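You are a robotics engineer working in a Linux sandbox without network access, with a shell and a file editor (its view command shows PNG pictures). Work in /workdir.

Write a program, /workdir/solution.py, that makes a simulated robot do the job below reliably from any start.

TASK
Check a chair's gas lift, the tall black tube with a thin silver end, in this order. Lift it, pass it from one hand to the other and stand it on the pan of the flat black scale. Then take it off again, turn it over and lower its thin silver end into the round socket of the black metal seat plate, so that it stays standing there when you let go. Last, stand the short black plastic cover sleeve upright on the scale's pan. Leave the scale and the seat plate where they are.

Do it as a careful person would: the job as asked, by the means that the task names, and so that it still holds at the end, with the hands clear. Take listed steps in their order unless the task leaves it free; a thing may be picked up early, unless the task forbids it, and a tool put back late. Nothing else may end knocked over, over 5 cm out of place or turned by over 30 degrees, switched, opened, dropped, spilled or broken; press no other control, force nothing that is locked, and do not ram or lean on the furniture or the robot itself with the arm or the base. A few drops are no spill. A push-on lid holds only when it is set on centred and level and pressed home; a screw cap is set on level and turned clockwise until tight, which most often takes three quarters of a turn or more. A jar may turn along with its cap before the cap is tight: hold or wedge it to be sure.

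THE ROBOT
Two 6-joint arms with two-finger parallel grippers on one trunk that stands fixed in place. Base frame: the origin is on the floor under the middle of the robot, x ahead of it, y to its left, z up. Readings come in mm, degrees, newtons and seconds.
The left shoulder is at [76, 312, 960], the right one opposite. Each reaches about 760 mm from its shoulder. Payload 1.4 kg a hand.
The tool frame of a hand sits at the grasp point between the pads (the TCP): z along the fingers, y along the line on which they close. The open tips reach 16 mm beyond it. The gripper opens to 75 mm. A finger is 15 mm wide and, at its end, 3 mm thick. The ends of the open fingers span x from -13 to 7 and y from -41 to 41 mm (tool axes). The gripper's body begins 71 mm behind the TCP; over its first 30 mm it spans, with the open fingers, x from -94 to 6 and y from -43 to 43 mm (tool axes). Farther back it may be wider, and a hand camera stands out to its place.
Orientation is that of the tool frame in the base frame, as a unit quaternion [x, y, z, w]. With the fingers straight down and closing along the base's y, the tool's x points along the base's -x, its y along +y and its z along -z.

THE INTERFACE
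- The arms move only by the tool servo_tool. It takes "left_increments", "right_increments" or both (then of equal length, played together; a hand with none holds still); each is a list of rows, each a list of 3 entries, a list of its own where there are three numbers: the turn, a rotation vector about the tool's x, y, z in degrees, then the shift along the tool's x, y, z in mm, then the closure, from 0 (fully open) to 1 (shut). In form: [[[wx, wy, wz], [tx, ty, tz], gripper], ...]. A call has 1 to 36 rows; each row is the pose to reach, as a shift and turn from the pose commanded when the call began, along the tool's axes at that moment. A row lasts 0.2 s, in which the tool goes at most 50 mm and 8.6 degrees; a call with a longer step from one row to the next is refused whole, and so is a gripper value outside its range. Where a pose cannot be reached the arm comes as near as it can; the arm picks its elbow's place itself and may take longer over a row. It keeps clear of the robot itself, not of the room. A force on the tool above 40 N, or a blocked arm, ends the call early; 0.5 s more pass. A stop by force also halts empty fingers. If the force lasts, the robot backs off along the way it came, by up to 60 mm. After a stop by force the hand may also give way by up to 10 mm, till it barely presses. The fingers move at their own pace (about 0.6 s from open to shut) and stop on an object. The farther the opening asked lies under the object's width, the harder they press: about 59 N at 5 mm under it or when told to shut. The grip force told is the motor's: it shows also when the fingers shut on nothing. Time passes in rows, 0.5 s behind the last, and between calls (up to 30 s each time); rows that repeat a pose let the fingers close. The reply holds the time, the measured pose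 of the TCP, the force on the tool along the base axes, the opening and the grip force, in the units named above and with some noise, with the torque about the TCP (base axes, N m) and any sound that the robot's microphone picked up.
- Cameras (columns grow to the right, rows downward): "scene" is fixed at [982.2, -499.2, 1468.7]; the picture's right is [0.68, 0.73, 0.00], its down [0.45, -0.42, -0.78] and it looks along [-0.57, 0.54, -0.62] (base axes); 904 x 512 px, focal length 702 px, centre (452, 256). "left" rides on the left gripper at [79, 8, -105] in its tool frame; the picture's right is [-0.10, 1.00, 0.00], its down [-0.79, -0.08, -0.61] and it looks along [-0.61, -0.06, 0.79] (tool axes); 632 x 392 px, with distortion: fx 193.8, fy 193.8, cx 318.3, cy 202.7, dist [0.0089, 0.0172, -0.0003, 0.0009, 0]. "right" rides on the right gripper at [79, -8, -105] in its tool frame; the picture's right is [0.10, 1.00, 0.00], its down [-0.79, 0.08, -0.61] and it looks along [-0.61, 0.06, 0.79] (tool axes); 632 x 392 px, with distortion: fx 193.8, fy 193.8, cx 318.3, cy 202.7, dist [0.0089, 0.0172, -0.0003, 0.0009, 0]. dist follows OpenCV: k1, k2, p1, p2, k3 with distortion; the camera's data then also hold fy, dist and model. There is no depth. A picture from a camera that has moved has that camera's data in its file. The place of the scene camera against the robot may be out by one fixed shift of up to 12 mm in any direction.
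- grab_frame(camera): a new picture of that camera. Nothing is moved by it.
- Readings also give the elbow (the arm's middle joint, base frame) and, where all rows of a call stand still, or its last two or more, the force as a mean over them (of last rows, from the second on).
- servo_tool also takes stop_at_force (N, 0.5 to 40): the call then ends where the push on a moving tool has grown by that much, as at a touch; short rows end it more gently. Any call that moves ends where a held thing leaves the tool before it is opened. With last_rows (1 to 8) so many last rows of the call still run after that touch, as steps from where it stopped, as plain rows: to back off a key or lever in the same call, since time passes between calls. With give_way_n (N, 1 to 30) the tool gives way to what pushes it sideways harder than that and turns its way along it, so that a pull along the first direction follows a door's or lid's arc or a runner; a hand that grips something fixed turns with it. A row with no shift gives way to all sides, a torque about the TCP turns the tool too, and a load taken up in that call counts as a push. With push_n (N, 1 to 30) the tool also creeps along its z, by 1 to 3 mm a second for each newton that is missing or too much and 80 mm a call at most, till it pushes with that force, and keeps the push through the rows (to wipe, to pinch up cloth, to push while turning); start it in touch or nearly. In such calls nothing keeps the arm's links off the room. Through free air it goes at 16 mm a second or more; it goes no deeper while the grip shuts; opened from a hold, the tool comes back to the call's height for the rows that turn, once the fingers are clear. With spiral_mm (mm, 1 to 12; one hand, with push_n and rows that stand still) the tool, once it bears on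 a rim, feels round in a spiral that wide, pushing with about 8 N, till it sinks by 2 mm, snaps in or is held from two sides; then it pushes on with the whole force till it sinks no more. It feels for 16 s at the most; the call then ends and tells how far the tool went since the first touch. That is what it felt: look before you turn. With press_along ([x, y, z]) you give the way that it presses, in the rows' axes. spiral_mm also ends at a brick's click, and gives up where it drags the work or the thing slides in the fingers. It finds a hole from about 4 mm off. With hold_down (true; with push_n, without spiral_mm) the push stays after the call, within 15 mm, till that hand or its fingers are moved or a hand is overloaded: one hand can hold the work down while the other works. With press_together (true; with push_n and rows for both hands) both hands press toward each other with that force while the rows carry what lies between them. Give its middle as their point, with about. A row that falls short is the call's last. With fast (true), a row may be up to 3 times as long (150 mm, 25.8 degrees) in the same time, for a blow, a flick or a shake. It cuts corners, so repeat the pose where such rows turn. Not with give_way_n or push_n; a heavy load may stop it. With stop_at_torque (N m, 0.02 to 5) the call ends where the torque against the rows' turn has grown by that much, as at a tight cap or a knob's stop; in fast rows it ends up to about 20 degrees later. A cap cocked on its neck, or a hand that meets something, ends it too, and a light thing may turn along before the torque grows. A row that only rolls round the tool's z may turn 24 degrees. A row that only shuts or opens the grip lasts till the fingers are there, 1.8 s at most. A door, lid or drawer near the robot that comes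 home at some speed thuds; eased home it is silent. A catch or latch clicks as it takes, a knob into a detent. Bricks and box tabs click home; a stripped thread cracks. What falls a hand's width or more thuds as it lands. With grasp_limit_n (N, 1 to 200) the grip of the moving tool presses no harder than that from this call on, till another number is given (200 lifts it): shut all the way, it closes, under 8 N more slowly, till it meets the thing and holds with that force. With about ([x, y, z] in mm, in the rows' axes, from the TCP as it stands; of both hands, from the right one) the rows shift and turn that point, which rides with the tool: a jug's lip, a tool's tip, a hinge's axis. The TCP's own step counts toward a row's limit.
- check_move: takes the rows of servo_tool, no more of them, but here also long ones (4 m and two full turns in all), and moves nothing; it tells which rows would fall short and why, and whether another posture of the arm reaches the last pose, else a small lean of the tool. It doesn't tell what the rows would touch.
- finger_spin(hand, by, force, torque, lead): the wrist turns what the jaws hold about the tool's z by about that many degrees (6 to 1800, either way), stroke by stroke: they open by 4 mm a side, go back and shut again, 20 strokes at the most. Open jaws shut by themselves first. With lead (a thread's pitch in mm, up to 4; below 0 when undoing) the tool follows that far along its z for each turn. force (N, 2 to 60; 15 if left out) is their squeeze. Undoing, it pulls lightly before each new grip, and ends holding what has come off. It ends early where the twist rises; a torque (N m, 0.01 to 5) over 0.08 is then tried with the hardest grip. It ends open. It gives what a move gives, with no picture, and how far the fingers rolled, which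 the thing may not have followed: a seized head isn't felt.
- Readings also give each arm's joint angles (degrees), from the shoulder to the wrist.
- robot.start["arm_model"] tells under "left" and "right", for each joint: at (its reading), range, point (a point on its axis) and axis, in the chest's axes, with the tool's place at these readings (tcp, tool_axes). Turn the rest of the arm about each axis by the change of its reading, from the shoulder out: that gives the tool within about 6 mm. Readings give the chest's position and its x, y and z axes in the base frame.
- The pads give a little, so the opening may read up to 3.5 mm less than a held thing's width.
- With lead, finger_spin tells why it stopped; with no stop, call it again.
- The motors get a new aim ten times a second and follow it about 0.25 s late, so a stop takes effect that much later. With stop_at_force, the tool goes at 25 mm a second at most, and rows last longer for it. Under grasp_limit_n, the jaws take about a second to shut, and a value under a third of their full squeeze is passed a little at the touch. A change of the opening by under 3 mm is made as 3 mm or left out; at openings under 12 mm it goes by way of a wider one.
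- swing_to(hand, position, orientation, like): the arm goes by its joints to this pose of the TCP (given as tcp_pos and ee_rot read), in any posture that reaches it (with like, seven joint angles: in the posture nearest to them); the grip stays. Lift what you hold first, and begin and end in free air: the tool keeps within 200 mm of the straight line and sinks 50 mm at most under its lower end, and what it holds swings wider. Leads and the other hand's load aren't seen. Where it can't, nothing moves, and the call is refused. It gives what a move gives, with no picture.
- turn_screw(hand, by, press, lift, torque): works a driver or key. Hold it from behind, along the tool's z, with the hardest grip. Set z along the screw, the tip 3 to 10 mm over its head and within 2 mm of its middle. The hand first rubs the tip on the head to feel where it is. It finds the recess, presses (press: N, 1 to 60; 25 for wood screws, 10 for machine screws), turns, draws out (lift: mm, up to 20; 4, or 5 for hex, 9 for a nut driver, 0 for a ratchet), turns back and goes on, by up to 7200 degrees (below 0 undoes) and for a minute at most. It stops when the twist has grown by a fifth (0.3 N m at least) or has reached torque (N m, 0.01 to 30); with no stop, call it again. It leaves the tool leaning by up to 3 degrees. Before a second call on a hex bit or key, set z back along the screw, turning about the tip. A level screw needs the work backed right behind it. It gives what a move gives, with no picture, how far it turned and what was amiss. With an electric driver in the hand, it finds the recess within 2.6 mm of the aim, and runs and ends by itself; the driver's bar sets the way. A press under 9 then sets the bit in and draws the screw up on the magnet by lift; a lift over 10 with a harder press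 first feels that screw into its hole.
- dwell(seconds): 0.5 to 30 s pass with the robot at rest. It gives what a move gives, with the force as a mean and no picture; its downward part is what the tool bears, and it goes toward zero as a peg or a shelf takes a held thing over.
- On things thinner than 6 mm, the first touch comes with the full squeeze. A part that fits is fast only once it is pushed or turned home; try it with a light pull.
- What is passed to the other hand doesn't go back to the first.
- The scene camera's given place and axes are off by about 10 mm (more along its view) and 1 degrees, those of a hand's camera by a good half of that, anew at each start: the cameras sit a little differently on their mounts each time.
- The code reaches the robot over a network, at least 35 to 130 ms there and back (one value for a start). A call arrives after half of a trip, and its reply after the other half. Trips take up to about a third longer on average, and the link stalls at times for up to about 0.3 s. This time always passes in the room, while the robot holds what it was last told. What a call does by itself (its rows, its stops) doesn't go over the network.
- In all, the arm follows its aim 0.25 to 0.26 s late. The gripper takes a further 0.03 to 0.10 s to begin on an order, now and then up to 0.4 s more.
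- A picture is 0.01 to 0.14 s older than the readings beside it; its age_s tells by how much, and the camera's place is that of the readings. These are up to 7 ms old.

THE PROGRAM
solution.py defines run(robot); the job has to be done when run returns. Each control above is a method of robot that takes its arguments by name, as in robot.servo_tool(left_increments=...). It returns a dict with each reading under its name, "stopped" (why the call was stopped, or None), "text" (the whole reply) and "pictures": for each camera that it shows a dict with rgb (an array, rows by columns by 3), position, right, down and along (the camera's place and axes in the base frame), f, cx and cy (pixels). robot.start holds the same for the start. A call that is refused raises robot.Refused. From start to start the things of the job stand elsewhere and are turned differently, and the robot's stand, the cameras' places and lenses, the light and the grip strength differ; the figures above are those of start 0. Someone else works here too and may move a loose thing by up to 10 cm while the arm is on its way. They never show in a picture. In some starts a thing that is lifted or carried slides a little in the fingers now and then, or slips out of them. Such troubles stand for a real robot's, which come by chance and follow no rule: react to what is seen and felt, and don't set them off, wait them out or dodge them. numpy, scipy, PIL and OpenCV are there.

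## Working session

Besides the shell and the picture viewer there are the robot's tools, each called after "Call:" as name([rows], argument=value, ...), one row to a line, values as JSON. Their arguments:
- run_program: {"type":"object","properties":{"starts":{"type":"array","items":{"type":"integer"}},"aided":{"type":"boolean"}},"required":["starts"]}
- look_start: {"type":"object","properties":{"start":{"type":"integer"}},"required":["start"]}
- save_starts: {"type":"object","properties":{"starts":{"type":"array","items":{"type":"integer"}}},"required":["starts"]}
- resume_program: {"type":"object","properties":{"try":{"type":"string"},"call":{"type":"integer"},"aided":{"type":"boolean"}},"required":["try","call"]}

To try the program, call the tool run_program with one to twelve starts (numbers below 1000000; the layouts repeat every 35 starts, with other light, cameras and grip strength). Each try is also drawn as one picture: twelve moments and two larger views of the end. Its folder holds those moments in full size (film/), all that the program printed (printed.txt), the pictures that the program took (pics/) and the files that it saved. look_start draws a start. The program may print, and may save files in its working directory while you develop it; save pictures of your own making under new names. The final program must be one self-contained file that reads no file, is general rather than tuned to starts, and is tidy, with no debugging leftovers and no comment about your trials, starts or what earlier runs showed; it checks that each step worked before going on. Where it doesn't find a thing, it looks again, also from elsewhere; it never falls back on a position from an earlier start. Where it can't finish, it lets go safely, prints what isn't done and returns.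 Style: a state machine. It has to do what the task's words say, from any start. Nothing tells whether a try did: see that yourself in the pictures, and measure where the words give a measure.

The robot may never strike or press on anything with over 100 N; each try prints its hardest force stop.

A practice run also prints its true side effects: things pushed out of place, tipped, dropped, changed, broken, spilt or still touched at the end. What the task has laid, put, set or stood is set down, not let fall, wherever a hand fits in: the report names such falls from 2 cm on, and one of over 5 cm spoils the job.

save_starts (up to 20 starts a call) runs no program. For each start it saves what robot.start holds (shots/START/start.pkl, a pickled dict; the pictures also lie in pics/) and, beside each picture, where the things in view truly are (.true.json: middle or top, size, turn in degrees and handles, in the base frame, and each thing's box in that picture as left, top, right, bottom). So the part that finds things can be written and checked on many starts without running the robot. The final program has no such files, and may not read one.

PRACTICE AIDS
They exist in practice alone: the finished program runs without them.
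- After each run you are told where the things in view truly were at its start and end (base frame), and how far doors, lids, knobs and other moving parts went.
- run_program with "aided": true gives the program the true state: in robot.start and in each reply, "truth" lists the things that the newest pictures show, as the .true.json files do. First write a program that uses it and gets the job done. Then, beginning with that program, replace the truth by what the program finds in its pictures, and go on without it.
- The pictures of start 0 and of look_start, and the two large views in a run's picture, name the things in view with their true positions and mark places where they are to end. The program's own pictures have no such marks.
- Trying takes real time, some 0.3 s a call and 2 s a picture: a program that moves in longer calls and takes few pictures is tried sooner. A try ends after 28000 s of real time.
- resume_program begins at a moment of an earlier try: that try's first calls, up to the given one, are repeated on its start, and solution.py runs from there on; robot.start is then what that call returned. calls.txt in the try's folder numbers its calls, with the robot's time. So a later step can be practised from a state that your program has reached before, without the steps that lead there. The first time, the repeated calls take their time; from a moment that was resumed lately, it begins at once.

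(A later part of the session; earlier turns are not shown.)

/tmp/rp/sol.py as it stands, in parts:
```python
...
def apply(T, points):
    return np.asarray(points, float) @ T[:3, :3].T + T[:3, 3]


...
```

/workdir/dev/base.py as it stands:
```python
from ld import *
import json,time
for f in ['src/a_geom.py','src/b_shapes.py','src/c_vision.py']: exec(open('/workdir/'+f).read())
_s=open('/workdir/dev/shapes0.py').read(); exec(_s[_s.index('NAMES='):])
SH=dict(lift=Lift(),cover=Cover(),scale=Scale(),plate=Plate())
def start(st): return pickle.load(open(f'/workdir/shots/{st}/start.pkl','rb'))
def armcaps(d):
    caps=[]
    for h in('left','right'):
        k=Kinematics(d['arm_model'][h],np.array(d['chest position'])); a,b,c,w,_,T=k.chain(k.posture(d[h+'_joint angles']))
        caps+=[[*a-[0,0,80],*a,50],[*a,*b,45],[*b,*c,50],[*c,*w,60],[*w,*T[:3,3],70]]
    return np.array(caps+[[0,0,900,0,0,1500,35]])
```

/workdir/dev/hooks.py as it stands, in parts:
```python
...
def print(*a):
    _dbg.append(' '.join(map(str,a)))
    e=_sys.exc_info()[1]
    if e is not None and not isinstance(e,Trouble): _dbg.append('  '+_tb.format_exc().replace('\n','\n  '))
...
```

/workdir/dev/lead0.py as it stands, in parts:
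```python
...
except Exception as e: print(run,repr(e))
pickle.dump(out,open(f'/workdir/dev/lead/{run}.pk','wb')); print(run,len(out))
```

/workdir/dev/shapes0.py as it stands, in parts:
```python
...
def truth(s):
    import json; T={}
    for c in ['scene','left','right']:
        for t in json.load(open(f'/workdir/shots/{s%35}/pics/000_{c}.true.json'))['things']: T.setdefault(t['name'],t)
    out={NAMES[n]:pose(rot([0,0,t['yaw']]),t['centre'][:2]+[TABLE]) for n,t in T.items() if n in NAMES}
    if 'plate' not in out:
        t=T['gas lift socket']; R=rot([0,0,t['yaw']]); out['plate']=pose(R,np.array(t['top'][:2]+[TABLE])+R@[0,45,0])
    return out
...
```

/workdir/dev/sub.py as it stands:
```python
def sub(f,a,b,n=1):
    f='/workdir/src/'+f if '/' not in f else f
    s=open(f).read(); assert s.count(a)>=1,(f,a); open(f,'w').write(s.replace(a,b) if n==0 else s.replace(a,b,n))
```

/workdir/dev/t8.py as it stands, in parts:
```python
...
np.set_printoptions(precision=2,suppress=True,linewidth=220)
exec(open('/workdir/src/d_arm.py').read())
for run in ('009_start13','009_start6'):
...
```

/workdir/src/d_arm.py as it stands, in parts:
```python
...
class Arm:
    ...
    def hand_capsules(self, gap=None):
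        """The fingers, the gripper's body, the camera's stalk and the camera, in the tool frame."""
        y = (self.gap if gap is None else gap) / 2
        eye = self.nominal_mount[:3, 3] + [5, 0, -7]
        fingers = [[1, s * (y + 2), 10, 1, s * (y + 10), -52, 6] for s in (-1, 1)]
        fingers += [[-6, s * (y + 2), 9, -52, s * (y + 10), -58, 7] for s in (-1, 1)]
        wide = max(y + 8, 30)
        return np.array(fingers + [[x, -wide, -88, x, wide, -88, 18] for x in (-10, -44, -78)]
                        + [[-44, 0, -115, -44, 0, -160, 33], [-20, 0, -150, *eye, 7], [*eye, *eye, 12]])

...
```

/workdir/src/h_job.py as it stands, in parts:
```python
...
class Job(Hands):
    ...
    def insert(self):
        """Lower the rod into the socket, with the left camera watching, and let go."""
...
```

```bash
cd /workdir; cat src/h_job.py
```

```text
# ---------------------------------------------------------------- the job

# Grips, each with a cost. ROD_UP and ROD_DOWN take the tube so that the hand is at ease with that end up or down.
BY_THE_ROD = [(grip_of(235, dip, 6), cost) for dip, cost in ((40, 0), (28, 4), (52, 4))]
ROD_UP = [(grip_of(128, dip, depth), (dip - 18) / 3 - (depth + 2) / 2) for dip in (18, 30) for depth in (-2, -9)]
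ROD_DOWN = [(grip_of(112, dip, depth, True), abs(dip - 18) / 4 - (depth + 2) / 2) for dip in (18, 11, 27) for depth in (-2, -9)]
ROUND_THE_COVER = [(grip_of(height, dip, depth), (45 - dip) / 10 + (3 - depth) / 4 + max(-14 - depth, 0) ** 2 / 12)
                   for height, dip in ((34, 45), (40, 34), (47, 26), (56, 21), (61, 18), (65.5, 15))
                   for depth in (3, -4, -10, -15, -19, -23, -26, -29, -32, -35)]


class Job(Hands):
    """A state machine: each state is a method that gives the next one.

    Most of them return to decide, which goes by how things stand, so the work is taken up again
    at the right step after any trouble."""

    AGAINST_THE_ROOM = ([0, -10, -20, 15, 0, 0], [40, -10, -15, 25, 0, 0], [20, -5, -10, 40, 0, 0])
    OVER_THE_TABLE = ([-12, 8, -10, 85, 0, 0], [24, 12, -12, 85, 0, 0], [0, 30, -38, 85, 0, 0], [55, 0, -10, 85, 0, 0])
    MOST_STEPS, MOST_TROUBLES = 70, 14

    def __init__(self, robot):
        super().__init__(robot)
        self.mishaps = (Trouble, robot.Refused, ArithmeticError, LookupError, ValueError)
        self.passed = self.weighed = self.seated = self.covered = False

    @property
    def lift(self):
        return self.world.things[Lift]

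    @property
    def cover(self):
        return self.world.things[Cover]

    @property
    def holder(self):
        return next((arm for arm in self.arms if arm.load is not None), None)

    def run(self):
        state, troubles = self.survey, 0
        for _ in range(self.MOST_STEPS):
            try:
                state = state()
            except self.mishaps as trouble:
                print(f"Trouble in {state.__name__}: {trouble}")
                state, troubles = self.recover, troubles + 1
            if state is None:
                return print("The gas lift is weighed and stands in the socket; the cover sleeve stands on the scale.")
            if troubles > self.MOST_TROUBLES:
                break
        self.give_up()

    def decide(self):
        world, arm = self.world, self.holder
        if world.missing():
            return self.search
        if not world.bare.any():
            return self.chart
        self.seated = self.weighed and world.in_socket()
        self.covered = self.covered and self.seated and world.on_pan(self.cover)
        if arm is None:
            return self.inspect if self.covered else self.take_cover if self.seated else self.take_lift
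        if arm.load is self.cover:
            return self.stand_cover
        rod_down, height = arm.load.local()[0, 2] > 0, inverse(arm.load.local())[2, 3]
        if rod_down:
            return self.insert if self.weighed else self.lay_down
        if not self.passed:
            return self.pass_over if arm is self.left and height > Lift.TUBE else self.stand_aside
        return self.lay_down if self.weighed and abs(height - Lift.BALANCE) < 35 else self.weigh

    # -- finding things

    def survey(self):
        """Calibrate the cameras and find the things in the scene camera's picture."""
        world = self.world
        world.register_scene()
        for shape in world.missing():
            fit, T = world.find(shape, world.views["scene"])
            if fit > PLAIN:
                world.rest(shape, T, 6)
        self.look()
        for arm in self.arms:
            pictures, postures = [self.robot.start["pictures"][arm.name]], list(self.AGAINST_THE_ROOM)
            while world.calibrate_mount(arm, pictures) < 0.88 and postures:
                self.go(arm, self.mirrored(arm, postures.pop()))
                pictures.append(self.robot.grab_frame(camera=arm.name)["pictures"][arm.name])
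        self.look(*self.arms)
        return self.decide

    def search(self):
        """Look for what is missing with all cameras, from here and then from elsewhere."""
        world = self.world
        guesses = {shape: (LIKELY, None) for shape in world.missing()}
        for arm, q in [(None, None)] + [(arm, q) for q in self.OVER_THE_TABLE for arm in self.arms]:
            if arm is not None and arm.load is None:
                self.park(arm.other)
                self.go(arm, self.mirrored(arm, q))
            self.look(*self.arms)
            for shape in world.missing():
                for view in world.views.values():
                    guesses[shape] = max(guesses[shape], world.seek(shape, view), key=lambda guess: guess[0])
                if guesses[shape][0] > PLAIN:
                    world.rest(shape, guesses[shape][1], 10)
            if not world.missing():
                break
        for shape in world.missing():
            if guesses[shape][1] is None:
                raise Trouble(f"the {shape.name} isn't to be found")
            world.rest(shape, guesses[shape][1], 10)
        self.look(*self.arms)
        return self.decide

    def chart(self):
        """Map the bare table, where the lift can be laid down for a new grip."""
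        for q in self.OVER_THE_TABLE[:2]:
            for view in self.world.views.values():
                self.world.map_table(view)
            self.go(self.right, self.mirrored(self.right, q))
            self.look(self.right)
        self.world.map_table(self.world.views["right"])
        return self.decide

    # -- the gas lift

    def grips_for_the_socket(self):
        """ROD_DOWN, with the costs raised by how hard each grip makes it to reach the socket."""
        seat = spun(self.world.seat(), SPINS)
        return [(grip, cost + ENOUGH - ease(self.right, seat @ inverse(grip), (self.lift.shape, grip)).max())
                for grip, cost in ROD_DOWN]

    def take_lift(self):
        left, right, stands = self.left, self.right, upright(self.lift.world())
        if self.passed:
            ways = [(right, self.grips_for_the_socket())] * (self.weighed and not stands)
            ways += [(right, ROD_UP), (right, ROD_DOWN), (left, ROD_UP), (left, ROD_DOWN)]
        else:
            ways = [(left, BY_THE_ROD)] * stands + [(left, ROD_UP), (right, ROD_UP), (left, ROD_DOWN), (right, ROD_DOWN)]
        for arm, grips in ways:
            _, grip, spin = self.hold_for(arm, self.lift, grips)
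            if grip is not None:
                if arm is left:
                    self.passed = self.weighed = False
                self.take(arm, self.lift, grip, spin)
                return self.decide
        raise Trouble("no hand reaches the gas lift")

    def pan_places(self, shape, spins):
        """Places on the pan, and a cost that grows toward its edge."""
        spots = grid_of(*[np.linspace(-1, 1, 9) * (half - shape.RADIUS - 8) for half in Scale.PAN_SIZE / 2], [0])
        places = [spun(pose(None, apply(self.world.things[Scale].world(), Scale.PAN + spot)), spins) for spot in spots]
        return np.concatenate(places), np.repeat(np.linalg.norm(spots, axis=1) / 5, len(spins))

    def pass_over(self):
        """The left hand holds the lift by its rod low over or near the scale, and the right one takes the tube."""
        world, giver, taker, lift, grip = self.world, self.left, self.right, self.lift, ROD_UP[0][0]

        def take_over(place, giver_q):
            T = spun(place, SPINS) @ inverse(grip)
            cost = strain(taker, T) - ease(taker, raised(T, -60), (lift.shape, grip))
            return rate(world, taker, [(T, None), (backed(T, STANDOFF), None)], cost, gap=75, skip=lift, other_q=giver_q)

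        self.park(taker)
        places, cost = self.pan_places(lift.shape, SPINS[::2])
        score = rate(world, taker, [(places @ inverse(grip), (lift.shape, grip))], cost, skip=lift, other_q=self.PARKED)
        spot, options = places[score.argmax(), :3, 3], []
        for rise, nearer in ((65, 0), (105, 0), (65, 50), (85, 110)):
            place = pose(None, spot + rise * UP + nearer * unit((giver.kin.foot - spot) * [1, 1, 0]))
            T = spun(place, SPINS[::3]) @ inverse(lift.local())
            cost = strain(giver, T) + rise / 10 + nearer / 12
            given = rate(world, giver, [(T, giver.carried()), (backed(T, STANDOFF), None)], cost)
            options += [(easy + take_over(place, q).max(), q) for easy, q in zip(given, giver.posture_for(T)[0]) if easy > -np.inf]
        best, q = max(options, key=lambda option: option[0], default=(-np.inf, None))
        if best == -np.inf:
            raise Trouble("the hands find no place to meet")
        self.go(giver, q)
        self.sight(lift, giver)
        self.close_on(taker, lift, grip, SPINS[take_over(lift.world(), giver.q).argmax()])
        giver.load = None
        play({giver: giver.shift_load(0.0), taker: taker.shift_load(1.0)})
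        giver.grip(0.0)
        self.passed = True
        giver.line(backed(giver.hand.world(), STANDOFF))
        self.sight(lift, taker, giver)
        return self.decide

    def weigh(self):
        self.park(self.left)
        lift = self.put(self.right, self.place_for(self.right, *self.pan_places(self.lift.shape, SPINS)))
        self.right.wait(8)
        self.weighed = self.weighed or self.world.on_pan(lift)
        return self.decide

    def free_place(self, arm, stand, taker, grip):
        """A place on the bare table for what an arm holds, where an arm can take it with another grip."""
        world, shape = self.world, arm.load.shape
        spots = world.cells[world.elbow_room(world.cells) > 30][::7 if stand else 2]
        places = np.tile(spun(np.eye(4), SPINS[::3]) if stand else lying(shape, np.arange(0, 360, 7.5)), (len(spots), 1, 1, 1))
        places[..., :3, 3] += spots[:, None]
        room = world.elbow_room(along(places, shape.BALANCE * np.array([0.1, 0.6, 1.1, 1.55, 2.35])))
        bulk_room = room[..., :4].min(-1)
        cost = np.maximum(90 - bulk_room, 0) / 12 + np.maximum(40 - room[..., 4], 0) / 15
        cost -= 2.0 * world.views["scene"].frames(places[..., :3, 3])
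        if stand:
            cost = cost - ease(taker, places @ inverse(grip), (shape, grip)).max(1, keepdims=True)
            return self.place_for(arm, places.reshape(-1, 4, 4), cost.ravel())
        places, cost = places[bulk_room > 30], cost[bulk_room > 30]
        grasps = [spun(places, lean) @ inverse(grip) for lean in LEANS[:3]]
        cost = cost - np.max([np.minimum(ease(taker, T), ease(taker, raised(T, HOVER), (shape, grip))) - abs(lean) / 3
                              for T, lean in zip(grasps, LEANS)], axis=0)
        keep, fingers = np.argsort(cost)[:6000], arm.load.local()[2, :3]
        spin = -np.degrees(np.arctan2(fingers[1], fingers[0]))
        return self.place_for(arm, np.concatenate([spun(places[keep], spin + lean) for lean in LEANS]),
                              np.concatenate([cost[keep] + abs(lean) / 3 for lean in LEANS]))

    def stand_aside(self):
        """Stand the lift where the left hand can take it by the rod."""
        self.put(self.holder, self.free_place(self.holder, True, self.left, BY_THE_ROD[0][0]))
        return self.decide

    def lay_down(self):
        """Lay the lift on the table, to take it the other way round."""
        grip = min(self.grips_for_the_socket() if self.weighed else ROD_UP, key=lambda g: g[1])[0]
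        self.put(self.holder, self.free_place(self.holder, False, self.holder, grip))
        return self.decide

    def insert(self):
        """Lower the rod into the socket, with the left camera watching, and let go."""
        arm, lift, world = self.right, self.lift, self.world
        T = spun(world.seat(), SPINS) @ inverse(lift.local())
        stages = [(raised(T, 75), arm.carried()), (T, None), (backed(T, STANDOFF), None)]
        score = rate(world, arm, stages, strain(arm, T), gap=75, other_q=self.PARKED)
        if not np.isfinite(score).any():
            return self.lay_down
        spin = SPINS[score.argmax()]

        def goal(tip_height, aside=0.0):
            return shifted(spun(world.seat(tip_height), spin), aside) @ inverse(lift.local())

        points = along(world.seat(Plate.RIM_HEIGHT), np.linspace(30, Lift.LENGTH, 6))
        self.watch(self.left, points, arm.posture_for(goal(Plate.RIM_HEIGHT))[0])
        self.go(arm, arm.posture_for(goal(Plate.RIM_HEIGHT + HOVER))[0])
        self.sight(lift, *self.arms[::-1])
        self.find_socket(goal)
        for _ in range(3):
            arm.line(goal(Plate.FLOOR_HEIGHT - 3), 7.0, free=False)
            play({arm: arm.shift_load(0.0)})
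            arm.tremble()
            self.look(*self.arms)
            if np.linalg.norm(world.tip() - Plate.FLOOR_HEIGHT * UP) < 5:
                self.let_go(arm, world.seat(), 1.5)
                return self.decide
        raise Trouble("the rod sticks in the socket")

    def find_socket(self, goal, pecks=24):
        """Aim the rod's tip by sight and dip it; where it meets the rim, try again a little to the side.

        A tip that is pressed on the rim slides away from the shoulder, so the aim is a little short."""
        arm, world = self.right, self.world
        inward = unit((arm.kin.foot - world.seat()[:3, 3]) * [1, 1, 0])

        def postures(*heights):
            return [arm.posture_for(goal(Plate.RIM_HEIGHT + height, aside))[0] for height in heights]

        for peck in range(pecks):
            aside = 0.7 * inward + 0.7 * np.sqrt(peck) * turn_about(2, 137.5 * peck)[:, 0]
            for _ in range(5):
                arm.run_up(*postures(18, 5))
                if np.linalg.norm((world.tip() - aside)[:2]) < 1.5:
                    self.look(*self.arms)
                    if np.linalg.norm((world.tip() - aside)[:2]) < 0.7:
                        break
            arm.go_on(*postures(world.tip()[2] - Plate.RIM_HEIGHT, -11))
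            self.look(*self.arms)
            if world.tip()[2] < Plate.RIM_HEIGHT - 4 and np.linalg.norm(world.tip()[:2]) < 6:
                return
        raise Trouble("the rod doesn't find the socket")

    # -- the cover sleeve

    def take_cover(self):
        holds = [(arm, *self.hold_for(arm, self.cover, ROUND_THE_COVER)) for arm in self.arms]
        arm, _, grip, spin = max(holds, key=lambda hold: hold[1])
        if grip is None:
            raise Trouble("no hand reaches the cover sleeve")
        self.take(arm, self.cover, grip, spin)
        return self.decide

    def stand_cover(self):
        arm = self.holder
        self.put(arm, self.place_for(arm, *self.pan_places(self.cover.shape, SPINS)))
        self.covered = True
        return self.decide

    # -- the end, and trouble

    def inspect(self):
        """With the hands clear, see that both things still stand where they should."""
        for arm in self.arms:
            self.park(arm)
        self.look(*self.arms)
        for arm, body in ((self.right, self.lift), (self.left, self.cover)):
            if not self.world.confirms(body):
                self.watch(arm, along(body.world(), np.linspace(0.3, 1.5, 4) * body.shape.BALANCE), arm.other.q)
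                self.sight(body, arm)
                self.park(arm)
        return None if self.world.in_socket() and self.world.on_pan(self.cover) else self.decide

    def recover(self):
        """Let things come to rest, free the hands and see how things stand."""
        self.left.wait(5)
        for arm in self.arms:
            if arm.load is not None and not arm.holds():
                self.world.forget(arm.load)
                arm.load, arm.bearing = None, 0.0
        for arm in sorted(self.arms, key=lambda a: a.load is not None):
            if arm.load is not None:
                play({arm: arm.shift_load(1.0)})
            elif arm.closure:
                arm.grip(0.0)
            if self.world.missing() or clearance(self.world, arm, arm.q) < 25:
                self.draw_back(arm)
        self.look(*self.arms)
        return self.decide

    def give_up(self):
        """Set down what is held, take the hands away and tell what is left to do."""
        arm = self.holder
        if arm is not None:
            with suppress(*self.mishaps):
                grip = arm.load.local()
                self.put(arm, self.free_place(arm, arm.load.shape.LENGTH < 100, arm, grip))
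        if self.holder is not None:
            with suppress(*self.mishaps):
                self.touch_down(arm, arm.load.world(), np.arange(15, 400, 15))
            self.world.forget(arm.load)
            arm.load, arm.bearing = None, 0.0
        for arm in self.arms:
            with suppress(*self.mishaps):
                arm.grip(0.0)
                self.draw_back(arm)
                self.park(arm)
        steps = {"passing the gas lift from hand to hand": self.passed, "standing it on the scale": self.weighed,
                 "standing it in the socket": self.seated, "standing the cover sleeve on the scale": self.covered}
        print("Not done:", "; ".join(step for step, done in steps.items() if not done) or "the last check")


def run(robot):
    Job(robot).run()
```

```bash
cd /workdir; cat dev/fake.py dev/t10.py dev/t17.py dev/hooks.py dev/mk.sh dev/show.sh dev/sub.py; sed -n 1,16p src/c_vision.py
```

```text
"""A kinematic stand-in for the robot, to exercise planning and the state machine without pictures."""
from base import *
import sys,io
for f in sorted(glob.glob('/workdir/src/[d-h]_*.py')): exec(open(f).read())
def play(commands,**o):
    for a,c in commands.items():
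        a.aim=c[-1]; q=a.aim.copy()
        for _ in range(3): q=a.aim-(a.command(q)-q)
        a.q=q; a.place_hand()
        if a.load is not None:
            W=a.W; T=a.load.world(); sh=a.load.shape
            if T[2,2]<-.9: low=W.tip()[2]-31
            else: P,pt=levelled(sh,T); low=pt[2]-(0 if upright(T) else sh.RADIUS)-TABLE-18*(W.beside(Scale,pt[None])[0]<0)
            if low<0: a.q=a.posture_for(raised(a.hand.world(),-low))[0]; a.place_hand()
        a.gap=75 if not a.closure else a.want
class FakeRobot:
    class Refused(Exception): pass
    def __init__(s,st): s.start=start(st)
def fake(st,edit=None,verbose=False):
    J=Job(FakeRobot(st)); W=J.world; T=truth(st)
    if edit: edit(T)
    for k in T: W.rest(SH[k],T[k],.5)
    log=[]
    for a in J.arms: a.W=W; a.learn=lambda *x:None; a.law[:,1:3]=1e-3; a.sample_view=W.view(a.name,J.robot.start['pictures'][a.name])
    W.views={c:W.view(c,J.robot.start['pictures'][c]) for c in ('scene','right','left')}
    W.look=lambda *c:[]; W.confirms=lambda *a:True; W.shown=lambda *a:1
    def chart():
        c=W.cells; ok=(c[:,0]>270)&(c[:,0]<900)&(c[:,1]>-750)&(c[:,1]<350)&(W.beside(Scale,c)>10)&(W.beside(Plate,c)>15)&~((c[:,0]>720)&(c[:,1]<-550))
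        W.bare=ok.reshape(W.bare.shape); W.room=10*cv2.distanceTransform(np.pad(W.bare.astype(np.uint8),1),cv2.DIST_L2,5)-5; return J.decide
    J.chart=chart; J.survey=J.decide
    co=J.close_on
    def close_on(arm,body,grip,spin):
        arm.want=2*(14 if inverse(grip)[2,3]>191 else body.shape.RADIUS); co(arm,body,grip,spin)
        G=inverse(grip); log.append(f'{arm.name[0]}:{G[2,3]:.0f}/{-np.degrees(np.arcsin(G[2,2])):.0f}/{G[0,3]:.0f} e{ease_of(arm,arm.q):.0f}')
    J.close_on=close_on
    lg=J.let_go
    def let_go(arm,T,mm): log.append(f'@{T[0,3]:.0f},{T[1,3]:.0f} e{ease_of(arm,arm.q):.0f}'+(f' c{np.linalg.norm(apply(inverse(W.things[Scale].world()),T[:3,3])[:2]-[0,18]):.0f}' if abs(T[2,3]-733)<1 else '')); return lg(arm,T,mm)
    J.let_go=let_go
    state=J.decide; t0=time.time(); n=0
    while state is not None and n<40:
        n+=1
        if verbose and state.__name__!='decide': log.append(state.__name__)
        try: state=state()
        except Trouble as e: log.append(f'TROUBLE {state.__name__} {e}'); break
    return J,' | '.join(log)+f' {time.time()-t0:.0f}s'
if __name__=='__main__':
    for st in map(int,sys.argv[1:]): print(st,fake(st)[1],flush=True)
from fake import *
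for st in map(int,sys.argv[1:]):
    J=Job(FakeRobot(st)); W=J.world; T=truth(st)
    for k in T: W.rest(SH[k],T[k],.5)
    out=[]
    for lift in (True,False):
      if lift: W.rest(SH['lift'],W.seat(),1)
      else: W.rest(SH['lift'],T['lift'],1)
      for a in J.arms:
        row=''
        for s in (-20,-12,0,12):
            a.error[6]=s; a.place_hand(); sc,g,sp=J.hold_for(a,J.cover,ROUND_THE_COVER)
            row+='      none     ' if g is None else f' {sc:4.0f}:{inverse(g)[2,3]:.0f}/{inverse(g)[0,3]:3.0f}/y{abs(a.posture_for(spun(J.cover.world(),sp)@inverse(g))[0][4]):<2.0f}'
        out.append(a.name[0]+row)
    print(st,'\t',' |'.join(out[:2]),'\n\t',' |'.join(out[2:]),flush=True)
from replay import *
J,G,loc=replay('020_start35',158); g=type('g',(),G); a=J.left; body=J.cover; spins=np.arange(-180,180,1.)
for LB in (12,8):
  G['Kinematics'].LEAST_BEND=LB
  for h,d in ((68,13),(65.5,15),(64,15),(63,16),(61,16),(62,17),(61,18),(58,18),(58,20),(56,21)):
    T=g.spun(body.world(),spins)@g.inverse(g.grip_of(h,d,-20)); q,short=a.posture_for(T); k=(short+1000*(a.kin.slack(q)<3)).argmin()
    dep=-20-short[k]*1.03; c,s=np.cos(np.radians(d)),np.sin(np.radians(d))
    print(LB,h,d,f'dep {dep:.1f} tip {dep+16*c:.1f} at h {h-16*s:.1f} camera centre {g.apply(T[k],a.nominal_mount[:3,3])[2]-715:.1f} side {q[k,4]:.0f}')

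# ---- development hooks
import traceback as _tb, functools as _ft, sys as _sys
np.set_printoptions(suppress=True,linewidth=200,precision=1)
import builtins as _bi
_dbg=[]
def print(*a):
    _dbg.append(' '.join(map(str,a)))
    e=_sys.exc_info()[1]
    if e is not None and not isinstance(e,Trouble): _dbg.append('  '+_tb.format_exc().replace('\n','\n  '))
def _f(v): return '['+' '.join(f'{x:.1f}' for x in np.ravel(v))+']'
_look=World.look
def _hook_look(W,*c):
    t0=_tm.process_time(); out=_look(W,*c); r=W.robot; n=len(r.log)-1
    tr={}
    for e in r.log[-len(c)-1:]:
        for t in e[2].get('truth',[]): tr[t['name']]=t
    s=f'  L{n} '+''.join(x[0] for x in W.views)+' '+' '.join(k.name[:2]+':'+'/'.join('-' if a is None else f'{a*100:.0f}' for a in [W.shown(b,v) for v in W.views.values()]) for k,b in W.things.items())
    held=any(a.load is not None for a in W.arms.values())
    for k,name,mid in((Lift,'gas lift',145),(Cover,'gas lift cover',31)):
        if k in W.things and (k is Lift)!=(Lift in W.things and Plate in W.things and W.in_socket() and (held or W.things[Lift].parent is None and _state[0] in('take_cover','stand_cover','inspect'))):
            b=W.things[k]; T=b.world(); p=apply(T,[0,0,mid]); s+=f' | {_f(p)} t{angle_between(T[:3,2],UP):.1f}'
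            if name in tr: s+=f" err {_f(p-tr[name]['centre'])} {tr[name]['tilt']}"
            if b.parent: G=inverse(b.local()); s+=f' s{G[2,3]:.0f} dip{-np.degrees(np.arcsin(G[2,2])):.0f} dep{G[:2,3]@unit(G[:2,2]):.0f}'
            if k is Lift and T[2,2]<-.9 and Plate in W.things: s+=' tip '+_f(W.tip())
    print(s+f' {_tm.process_time()-t0:.1f}s')
    cv2.imwrite(f'v{n:03d}.jpg',np.hstack([cv2.copyMakeBorder(draw(v,W.sightings,z=1),0,512-v.rgb.shape[0],0,0,0) for v in W.views.values()])[...,::-1])
    return out
World.look=_hook_look
def _wrap(cls,name,after=None,before=None):
    f=getattr(cls,name)
    @_ft.wraps(f)
    def g(s,*a,**k):
        if before: before(s,*a)
        out=f(s,*a,**k)
        if after: after(s,out,*a)
        return out
    setattr(cls,name,g)
def _pose_err(a,T): H=a.hand.world(); return _f(H[:3,3]-T[:3,3])+_f(rotvec(H[:3,:3]@T[:3,:3].T))
def _tip(a):
    if a.load is not None and isinstance(a.load.shape,Lift) and a.load.world()[2,2]<-.9: return ' tip '+_f(_job[0].world.tip())
    return ''
_wrap(Arm,'line',lambda a,o,T,*r:print(f'  {len(a.robot.log)-1} line',a.name[0],_pose_err(a,T)+_tip(a)))
_wrap(Arm,'grip',lambda a,o,c:print(f'  {len(a.robot.log)-1} grip',a.name[0],c,a.gap))
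_wrap(Arm,'follow',lambda a,o,p,mm=28,*r:mm>20 and print(f'  {len(a.robot.log)-1} go',a.name[0],len(p),np.round(p[-1]).astype(int).tolist(),_pose_err(a,a.pose_at(p[-1]))))
_wrap(Hands,'hold_for',lambda s,o,a,*r:print('  hold',a.name,round(o[0],1),None if o[1] is None else _f(inverse(o[1])[:3,3])+f' dip {-np.degrees(np.arcsin(inverse(o[1])[2,2])):.0f}'))
_wrap(World,'find',lambda s,o,sh,*r:print('  find',sh.name,round(o[0],2),_f(o[1][:3,3])+_f(o[1][:3,2])))
_wrap(World,'reconsider',lambda s,o:o and print('  reconsidered'))
_wrap(World,'calibrate_mount',lambda s,o,a,v:print('  mount',a.name,round(o,2),_f(a.mount.root@a.mount.z)))
_state=['']; _job=[None]
def _enter(s,n):
    _state[0]=n; print('STATE',n,len(s.left.robot.log)-1,'t',max(e[2].get('t',0) for e in s.left.robot.log))
for _n in 'survey search chart take_lift pass_over weigh stand_aside lay_down insert take_cover stand_cover inspect recover give_up'.split():
    _wrap(Job,_n,before=lambda s,_n=_n:_enter(s,_n))
def run(robot):
    robot=Recorder(robot); job=None
    try:
        job=_job[0]=Job(robot); job.run()
    except Exception: print('EXC',_tb.format_exc().splitlines()[-1]); print('  '+_tb.format_exc().replace('\n','\n  '))
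    finally:
        robot.save()
        if job:
            W=job.world; cv2.imwrite('bare.png',W.bare.T[::-1,::-1].astype(np.uint8)*255)
            for a in job.arms: print(' ',a.name,'law',_f(a.law.T*10),'err',_f(a.error))
        open('dbg.txt','w').write('\n'.join(_dbg)+'\n')
        _bi.print('\n'.join(l[:110] for l in _dbg if not l.startswith((' ','STATE'))).replace('The gas lift is weighed and stands in the socket; the cover sleeve stands on the scale.','OK')[-600:])
cd /workdir; (cat src/[a-h]_*.py dev/rec.py; sed -n '/^def draw/,$p' dev/shapes0.py; cat dev/hooks.py "$@") > solution.py; python3 -m py_compile solution.py
#!/bin/sh
# show.sh RUN FROM TO : debug lines
sed -n "/$2/,/$3/p" /workdir/runs/$1*/dbg.txt | grep -v '^$' | sed 's/ [0-9.]*s$//' | cut -c1-${W:-230}
def sub(f,a,b,n=1):
    f='/workdir/src/'+f if '/' not in f else f
    s=open(f).read(); assert s.count(a)>=1,(f,a); open(f,'w').write(s.replace(a,b) if n==0 else s.replace(a,b,n))


# ---------------------------------------------------------------- fitting outlines to pictures

EDGE_BIAS = np.array([0.5, 0.15, 0.15])
WIDE_SEARCH = ((7, 1.1), (4, 0.7), (4, 0.35), (2, 0.2), (2, 0.08))


class Node:
    """A pose with a Gaussian prior, riding on a parent.

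    The columns of root are the one-sigma ways it may deviate: a shift in mm, then a turn in
    degrees about its own origin, both in the parent's axes."""

    def __init__(self, mean, root=None, parent=None, shape=None):
        self.parent, self.shape = parent, shape
```

```bash
cd /workdir; cp -r src src_w6; cat > /tmp/e.py <<'E'
import sys; sys.path.insert(0,'/workdir/dev')
from sub import sub
sub('d_arm.py','[*eye, *eye, 12]])','[*eye, *eye, 15.5]])')
sub('h_job.py','''for height, dip in ((34, 45), (40, 34), (47, 26), (56, 21), (61, 18), (65.5, 15))
                   for depth in (3, -4, -10, -15, -19, -23, -26, -29, -32, -35)]''','''for height, dip in ((34, 45), (40, 34), (51, 26), (60, 21), (64.5, 18.5))
                   for depth in (3, -4, -10, -15, -19, -23, -26, -28)]''')
E
python3 /tmp/e.py; nproc; cd dev; (for s in 0 9 23 2 19 12 13 6 22 17 30 26 7 11; do echo $s; done) | xargs -P 4 -n 1 python3 t10.py
```

```text
2
23 	 l      none       -41:64/-26/y2   -27:64/-15/y2   -21:60/-15/y2  |r      none       -48:64/-28/y7   -29:64/-15/y0   -22:60/-15/y1  
	 l      none           none           none       -56:64/-26/y30 |r      none       -48:64/-28/y7   -29:64/-15/y0   -22:60/-15/y1 
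2 	 l      none           none       -48:64/-28/y1   -30:64/-19/y2  |r  -41:64/-26/y0   -29:64/-19/y0   -21:60/-15/y0   -17:60/-15/y1  
	 l      none           none           none           none      |r  -41:64/-26/y0   -29:64/-19/y0   -21:60/-15/y0   -17:60/-15/y1 
9 	 l      none           none           none       -37:64/-23/y21 |r      none           none           none       -44:64/ -4/y16 
	 l      none           none           none           none      |r      none       -51:64/-28/y17  -35:64/-19/y20  -27:60/-15/y19
0 	 l      none           none       -36:64/-23/y1   -25:60/-15/y1  |r      none           none           none           none      
	 l      none           none           none           none      |r      none           none           none           none     
12 	 l  -23:60/-15/y23  -19:51/-15/y21  -14:51/-15/y21  -11:51/-15/y21 |r  -53:64/-28/y14  -38:64/-23/y17  -29:64/-15/y20  -23:60/-15/y19 
	 l  -23:60/-15/y23  -19:51/-15/y21  -14:51/-15/y21  -11:51/-15/y21 |r  -53:64/-28/y14  -38:64/-23/y17  -29:64/-15/y20  -23:60/-15/y19
13 	 l  -43:64/-26/y2   -31:64/-19/y2   -23:60/-15/y1   -18:60/-15/y1  |r      none           none           none           none      
	 l      none       -57:64/-26/y20  -43:64/-19/y23  -36:64/-15/y26 |r      none           none           none           none     
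19 	 l      none           none           none           none      |r  -49:64/-28/y0   -37:64/-23/y0   -26:60/-15/y0   -20:60/-15/y0  
	 l      none           none           none           none      |r  -49:64/-28/y0   -37:64/-23/y0   -26:60/-15/y0   -20:60/-15/y0 
6 	 l  -31:64/-19/y0   -26:64/-15/y1   -20:60/-15/y1   -16:60/-15/y1  |r      none           none           none       -44:64/-26/y1  
	 l  -38:64/-19/y4   -31:64/-15/y11  -24:60/-15/y15  -18:60/-15/y15 |r      none           none           none       -44:64/-26/y1 
22 	 l  -27:64/-15/y1   -22:60/-15/y1   -18:60/-15/y1   -14:60/-15/y2  |r      none       -36:64/-23/y1   -26:64/-15/y1   -20:60/-15/y2  
	 l  -40:64/-19/y15  -35:64/-19/y23  -27:64/-15/y26  -21:60/-15/y26 |r      none       -36:64/-23/y1   -26:64/-15/y1   -20:60/-15/y2 
17 	 l  -27:64/-15/y13  -23:60/-15/y13  -18:60/-15/y13  -14:51/-15/y11 |r      none       -35:64/ -4/y5   -26:64/  3/y2   -21:60/  3/y1  
	 l  -29:64/-10/y10  -23:64/-10/y10  -19:60/ -4/y9   -14:60/  3/y1  |r  -27:64/-15/y16  -23:60/-15/y16  -18:60/-10/y12  -14:60/  3/y1 
26 	 l  -19:60/-15/y1   -16:60/-15/y1   -13:51/-15/y1   -10:51/-10/y0  |r  -42:64/-26/y0   -30:64/-19/y0   -23:60/-15/y1   -18:60/-15/y1  
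	 l  -29:64/-15/y24  -25:64/-15/y27  -20:60/-15/y27  -16:60/-15/y28 |r  -42:64/-26/y0   -30:64/-19/y0   -23:60/-15/y1   -18:60/-15/y1 
30 	 l  -20:60/-15/y0   -17:60/-15/y0   -13:51/-15/y0   -10:51/-10/y1  |r      none           none       -39:64/-23/y10  -29:64/-15/y10 
	 l  -42:64/-15/y25  -37:60/-15/y24  -30:60/-15/y14  -24:60/-15/y18 |r      none           none       -39:64/-23/y10  -29:64/-15/y10
7 	 l      none           none           none           none      |r  -20:60/-15/y1   -17:51/-15/y1   -13:51/-15/y1    -9:51/-10/y0  
	 l      none           none           none           none      |r  -20:60/-15/y1   -17:51/-15/y1   -13:51/-15/y1    -9:51/-10/y0 
11 	 l      none           none       -34:64/-19/y4   -25:64/-15/y3  |r  -32:60/-15/y24  -28:60/-15/y24  -24:60/-15/y25  -19:60/-15/y25 
	 l      none           none       -48:64/-19/y4   -36:64/-10/y4  |r  -14:60/-15/y0   -12:51/-15/y0    -9:51/-10/y0    -6:51/  3/y1 
```

```bash
cd /workdir; W=170 sh dev/show.sh 017_start9 'STATE take_cover' 'STATE inspect'; cd dev; python3 - <<'E'
from base import *
for st in (0,9,23,2,19,13,11,6,22,30):
    T=truth(st); s=start(st)
    sock=apply(T['plate'],[0,-45,0])
    print(st,'cover',T['cover'][:2,3].round(),'socket',sock[:2].round(),'lift',T['lift'][:2,3].round(),'scale',T['scale'][:2,3].round(), 'dl %.0f dr %.0f'%(np.linalg.norm(T['cover'][:2,3]-[76,312]),np.linalg.norm(T['cover'][:2,3]-[76,-312])))
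E
```

```text
STATE take_cover 259 t 470.0
  hold left -29.7 [-15.0 0.0 65.5] dip 15
  hold right -39.1 [3.0 0.0 61.0] dip 18
  261 go r 3 [-42, -15, 0, 85, 0, 0] [-0.1 0.3 -1.5][0.3 0.3 0.2]
  262 go l 2 [-19, 60, -13, -35, -16, 1] [0.4 0.6 1.4][0.2 -0.0 -0.1]
  L264 sl se:96/89 co:98/86 sc:76/- ga:72/- | [759.3 -15.7 746.0] t0.0 err [0.3 -0.7 0.0] 0
  265 go l 1 [-20, 66, -14, -40, -16, 2] [1.1 -0.9 1.7][-0.3 -0.2 -0.1]
  L267 sl se:96/63 co:98/86 sc:74/77 ga:69/- | [759.2 -15.5 746.0] t0.0 err [0.2 -0.5 0.0] 0
  268 line l [1.1 -0.7 2.3][-0.3 -0.7 -0.1]
  L270 sl se:96/- co:98/87 sc:75/- ga:70/- | [758.9 -15.6 746.0] t0.0 err [-0.1 -0.6 0.0] 0
  271 line l [0.4 0.8 0.9][0.1 -0.3 0.2]
  L273 sl se:96/- co:98/67 sc:68/- ga:70/- | [759.1 -15.8 746.0] t0.0 err [0.1 -0.8 0.0] 0
  274 grip l 1.0 65.0
  276 line l [-1.0 0.1 -0.1][0.1 0.3 -0.0]
  L278 sl se:96/- co:98/80 sc:74/- ga:72/- | [760.1 -16.3 790.5] t0.0 err [0.1 -1.3 0.5] 0 s66 dip15 dep-17
STATE stand_cover 278 t 513.0
  280 go l 3 [-29, 39, 31, -58, -12, 0] [-0.3 -0.5 1.4][-0.1 -0.2 0.1]
  L282 sl se:96/95 co:97/78 sc:71/95 ga:72/95 | [543.5 -8.9 814.2] t0.5 err [-0.5 -0.9 0.2] 0 s66 dip15 dep-17
  283 line l [-0.7 -0.4 -1.0][0.0 0.1 -0.1]
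  L285 sl se:96/71 co:90/88 sc:76/81 ga:66/94 | [541.0 -10.1 777.2] t0.1 err [-1.0 -0.1 0.2] 0 s66 dip15 dep-18
  286 line l [3.9 -0.5 8.4][-0.5 -1.1 -0.0]
  find scale 0.47 [549.4 -32.9 715.0][0.0 0.0 1.0]
  L289 sl se:96/34 co:92/83 sc:64/65 ga:64/92 | [546.9 -14.0 763.8] t0.4 err [-0.1 0.0 -0.2] 0 s66 dip15 dep-18
  290 grip l 0.0 74.9
  291 line l [0.4 0.9 -0.5][0.1 0.6 0.2]
  L293 sl se:96/76 co:91/90 sc:65/87 ga:70/94 | [546.7 -14.6 764.0] t0.0 err [-0.3 -0.6 0.0] 0
STATE inspect 293 t 541.4
0 cover [800. 103.] socket [ 401. -254.] lift [431. 230.] scale [454.  40.] dl 754 dr 835
9 cover [759. -15.] socket [ 435. -271.] lift [522. 141.] scale [524. -10.] dl 757 dr 745
23 cover [758.  -1.] socket [ 596. -268.] lift [484. 108.] scale [490. -31.] dl 750 dr 750
2 cover [759. -28.] socket [ 478. -269.] lift [355. 187.] scale [440.  11.] dl 763 dr 740
19 cover [ 799. -155.] socket [ 567. -411.] lift [520. 117.] scale [ 490. -123.] dl 861 dr 740
13 cover [788. 121.] socket [ 514. -145.] lift [451. 172.] scale [522.  40.] dl 737 dr 833
11 cover [730. -67.] socket [ 416. -256.] lift [411. 218.] scale [475.  40.] dl 756 dr 698
6 cover [761.  47.] socket [ 431. -276.] lift [443. 257.] scale [475.  40.] dl 734 dr 773
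22 cover [745.  20.] socket [ 501. -289.] lift [461. 187.] scale [440. -43.] dl 730 dr 747
30 cover [741.  50.] socket [ 536. -247.] lift [431. 210.] scale [439.  40.] dl 715 dr 757
```

```bash
cd /workdir; for r in runs/020*; do echo $r; awk '/^STATE/{s=$2; n=0; out=""} s=="take_cover" && / line /{n++; out=out" "$4" "$5" "$6} s=="take_cover" && /grip/{print "   cover",out; s=""} s=="take_cover"&&/hold/{h=h" "$0}' $r/dbg.txt | sed 's/\]\[[-0-9.]*/]/g' | cut -c1-200;  awk '/^STATE/{s=$2; n=0; out=""} (s=="take_lift"||s=="pass_over") && / line /{n++; out=out" "$4" "$5" "$6} (s=="take_lift"||s=="pass_over") && /grip/{print "   ",s,out; s=""}' $r/dbg.txt | sed 's/\]\[[-0-9.]*/]/g' | cut -c1-200; done
```

```text
runs/020_start35
   cover  [-0.4 -1.6 0.9] [0.2 1.8 0.1] [-0.7 -0.6 -1.7] [-0.1 1.4 1.2] [0.0 1.7 -2.0] [1.9 -0.7 3.5] [1.9 0.3 3.3] [1.1 1.1 1.6]
    take_lift  [-0.2 -0.3 -2.1] [0.4 0.1 0.6]
    pass_over  [0.3 1.3 2.3] [0.1 -2.0 -2.1] [0.2 0.8 0.7]
    take_lift  [-0.1 0.2 2.1] [0.4 0.3 0.9]
    take_lift  [1.5 0.8 2.4] [-0.8 0.1 -0.6]
runs/020_start36
   cover  [-1.5 -0.2 -0.4] [1.3 1.2 -0.2]
    take_lift  [-0.5 0.5 -0.0] [-0.2 0.4 -0.7]
    pass_over  [-0.8 -0.2 1.0] [-0.3 -0.4 -1.4] [0.1 -0.3 -0.1]
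    take_lift  [1.6 1.1 3.6] [-0.5 -0.2 -0.8]
    take_lift  [2.0 0.1 5.5] [0.0 -0.7 1.6] [-1.5 0.2 -0.2] [-0.7 -0.0 1.3]
runs/020_start39
   cover  [-1.7 0.8 -0.2] [0.3 -1.1 -0.1] [-0.4 -0.3 0.5]
    take_lift  [-0.4 1.0 1.4] [-0.7 0.8 -0.3]
    pass_over  [0.9 1.5 1.6] [-1.6 -0.6 -3.5] [0.1 0.1 1.1]
    take_lift  [1.4 2.5 4.8] [0.2 0.1 -0.8]
    take_lift  [0.2 -1.7 2.0] [0.8 -0.1 3.2] [0.1 0.2 -0.8]
runs/020_start40
   cover  [0.0 0.3 -0.0] [0.3 -0.7 0.6]
    take_lift  [0.3 0.6 0.6] [-0.1 0.9 -0.1]
    pass_over  [-0.1 0.7 0.9] [-0.6 -0.0 -1.1] [-0.3 0.1 -0.3]
    take_lift  [-0.3 -0.0 -0.6] [0.2 0.5 1.8]
    take_lift  [0.3 0.3 1.4] [1.4 -0.9 1.6]
runs/020_start42
   cover  [-0.1 0.9 -0.6] [-0.0 1.4 0.1] [-0.2 -0.8 0.4] [-0.9 -0.4 -0.7] [-0.7 0.7 -0.5]
    take_lift  [0.0 0.8 -0.8] [-0.4 0.6 -1.7]
    pass_over  [-1.3 -1.2 -0.3] [0.8 0.9 0.9]
    take_lift  [-0.2 -0.5 -0.8] [0.7 -0.3 1.1]
    take_lift  [1.6 -1.4 1.5] [-0.2 -0.6 0.2]
runs/020_start43
   cover  [0.7 0.2 -0.4] [-1.4 0.4 -0.8] [0.6 -0.0 -0.6]
    take_lift  [-1.3 1.0 -1.4] [-0.2 0.5 0.5]
    pass_over  [0.7 0.4 2.3] [-1.8 -0.9 -3.7] [-0.2 -0.1 0.2]
    take_lift  [1.9 2.0 3.3] [-1.0 -1.2 -1.0]
    take_lift  [3.6 -0.2 2.7] [-0.0 -0.3 -1.0] [0.8 0.3 1.9]
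runs/020_start45
   cover  [-2.5 -2.9 -0.7] [1.2 -0.0 1.2] [-1.3 0.3 -2.9] [1.5 -0.3 2.4] [0.1 0.6 -0.8] [0.4 1.2 -0.6]
    take_lift  [-0.8 0.4 -0.5] [1.2 0.2 -0.2]
    pass_over  [-1.4 0.1 -0.4] [0.4 -0.2 -0.5]
    take_lift  [-1.2 0.0 -1.5] [0.4 -1.6 -0.4]
    take_lift  [1.5 0.4 -2.0] [-2.9 1.8 -3.6] [-3.9 0.4 -3.6] [0.4 1.5 0.3]
runs/020_start47
   cover  [-2.7 -0.4 -4.9] [1.8 1.1 3.0] [-1.4 -1.2 -3.5] [1.1 1.1 1.2] [0.1 -0.2 0.9] [-0.2 1.0 -0.0] [-0.0 -0.6 2.1]
    take_lift  [-1.7 -0.5 -2.0] [0.1 -1.6 -0.5]
    pass_over  [2.1 -0.2 3.2] [-3.8 0.7 -2.6] [0.9 0.9 0.6]
    take_lift  [2.2 0.6 3.5] [-1.6 1.4 -0.6]
    take_lift  [1.3 -0.7 0.4] [1.5 -2.4 2.0] [0.4 0.5 -1.0]
runs/020_start49
   cover  [-0.5 -0.1 -0.2] [-1.1 0.8 -0.8]
    take_lift  [0.3 0.4 0.1] [-0.9 0.1 -0.7]
    pass_over  [-0.8 0.5 0.3] [-0.9 -0.9 -1.5]
    take_lift  [0.6 0.5 -0.8] [0.0 -0.1 0.9]
    take_lift  [2.1 -0.9 4.1] [-0.0 -0.3 1.9] [-0.3 -1.8 0.5]
runs/020_start51
   cover  [-2.1 -1.0 -0.7] [2.3 1.9 0.9] [-3.0 -0.3 -3.7] [-0.4 0.2 1.3] [2.4 -0.3 7.1] [3.1 -0.5 5.4] [3.6 -0.6 3.7] [4.5 -1.3 8.6]
    take_lift  [0.7 -0.6 1.2] [-0.9 -0.1 -1.6]
    pass_over  [0.0 0.7 2.8] [-1.7 -1.0 -3.5] [1.2 0.4 0.7]
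    take_lift  [1.0 0.9 2.2] [0.7 0.6 -0.0]
    take_lift  [0.6 -0.2 0.7] [3.3 -1.9 2.0] [0.7 -0.1 0.6]
runs/020_start53
   cover  [-0.8 0.0 -2.2] [-1.4 0.7 0.1]
    take_lift  [-1.2 0.7 -0.4] [0.5 -0.5 -0.7]
    pass_over  [-0.6 -2.6 -1.9] [-0.2 1.0 2.3]
    take_lift  [1.4 2.8 4.7] [-0.3 0.1 -3.9] [1.2 -0.3 2.3]
    take_lift  [-0.4 1.1 0.2] [0.8 -0.4 1.0]
runs/020_start54
   cover  [3.4 0.1 6.1] [-2.3 1.6 -4.1] [-1.1 -2.1 -2.9] [2.9 0.4 5.4] [-1.8 0.0 -2.8] [-0.9 -1.6 -3.7] [3.1 0.9 13.0] [-3.0 0.1 -8.2]
    take_lift  [-0.2 -0.4 -1.3] [-0.4 0.9 -0.0]
    pass_over  [-1.5 -1.4 -1.1] [0.8 -1.0 -0.0]
    take_lift  [-0.6 0.6 0.9] [0.1 0.1 0.3]
    take_lift  [0.3 0.5 0.6] [-1.5 0.6 -1.1]
```

```bash
cd /workdir; ls shots | head -50 | tr '\n' ' '; ls shots/0 shots/0/pics; python3 - <<'E'
import cv2,numpy as np,glob
ims=[]
for st in (0,9,23,19,2,13):
    f=sorted(glob.glob(f'/workdir/shots/{st}/pics/*scene.png'))[0]
    im=cv2.imread(f); cv2.putText(im,str(st),(10,30),0,1,(0,0,255),2); ims.append(im[60:512,150:904])
cv2.imwrite('/tmp/a.png',np.vstack([np.hstack(ims[i:i+2]) for i in (0,2,4)]))
E
```

```text
0 1 10 11 12 13 14 15 16 17 18 19 2 20 21 22 23 24 25 26 27 28 29 3 30 31 32 33 34 4 5 6 7 8 9 shots/0:
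pics
start.pkl

shots/0/pics:
000_left.json
000_left.png
000_left.true.json
000_right.json
000_right.png
000_right.true.json
000_scene.json
000_scene.png
000_scene.true.json
```

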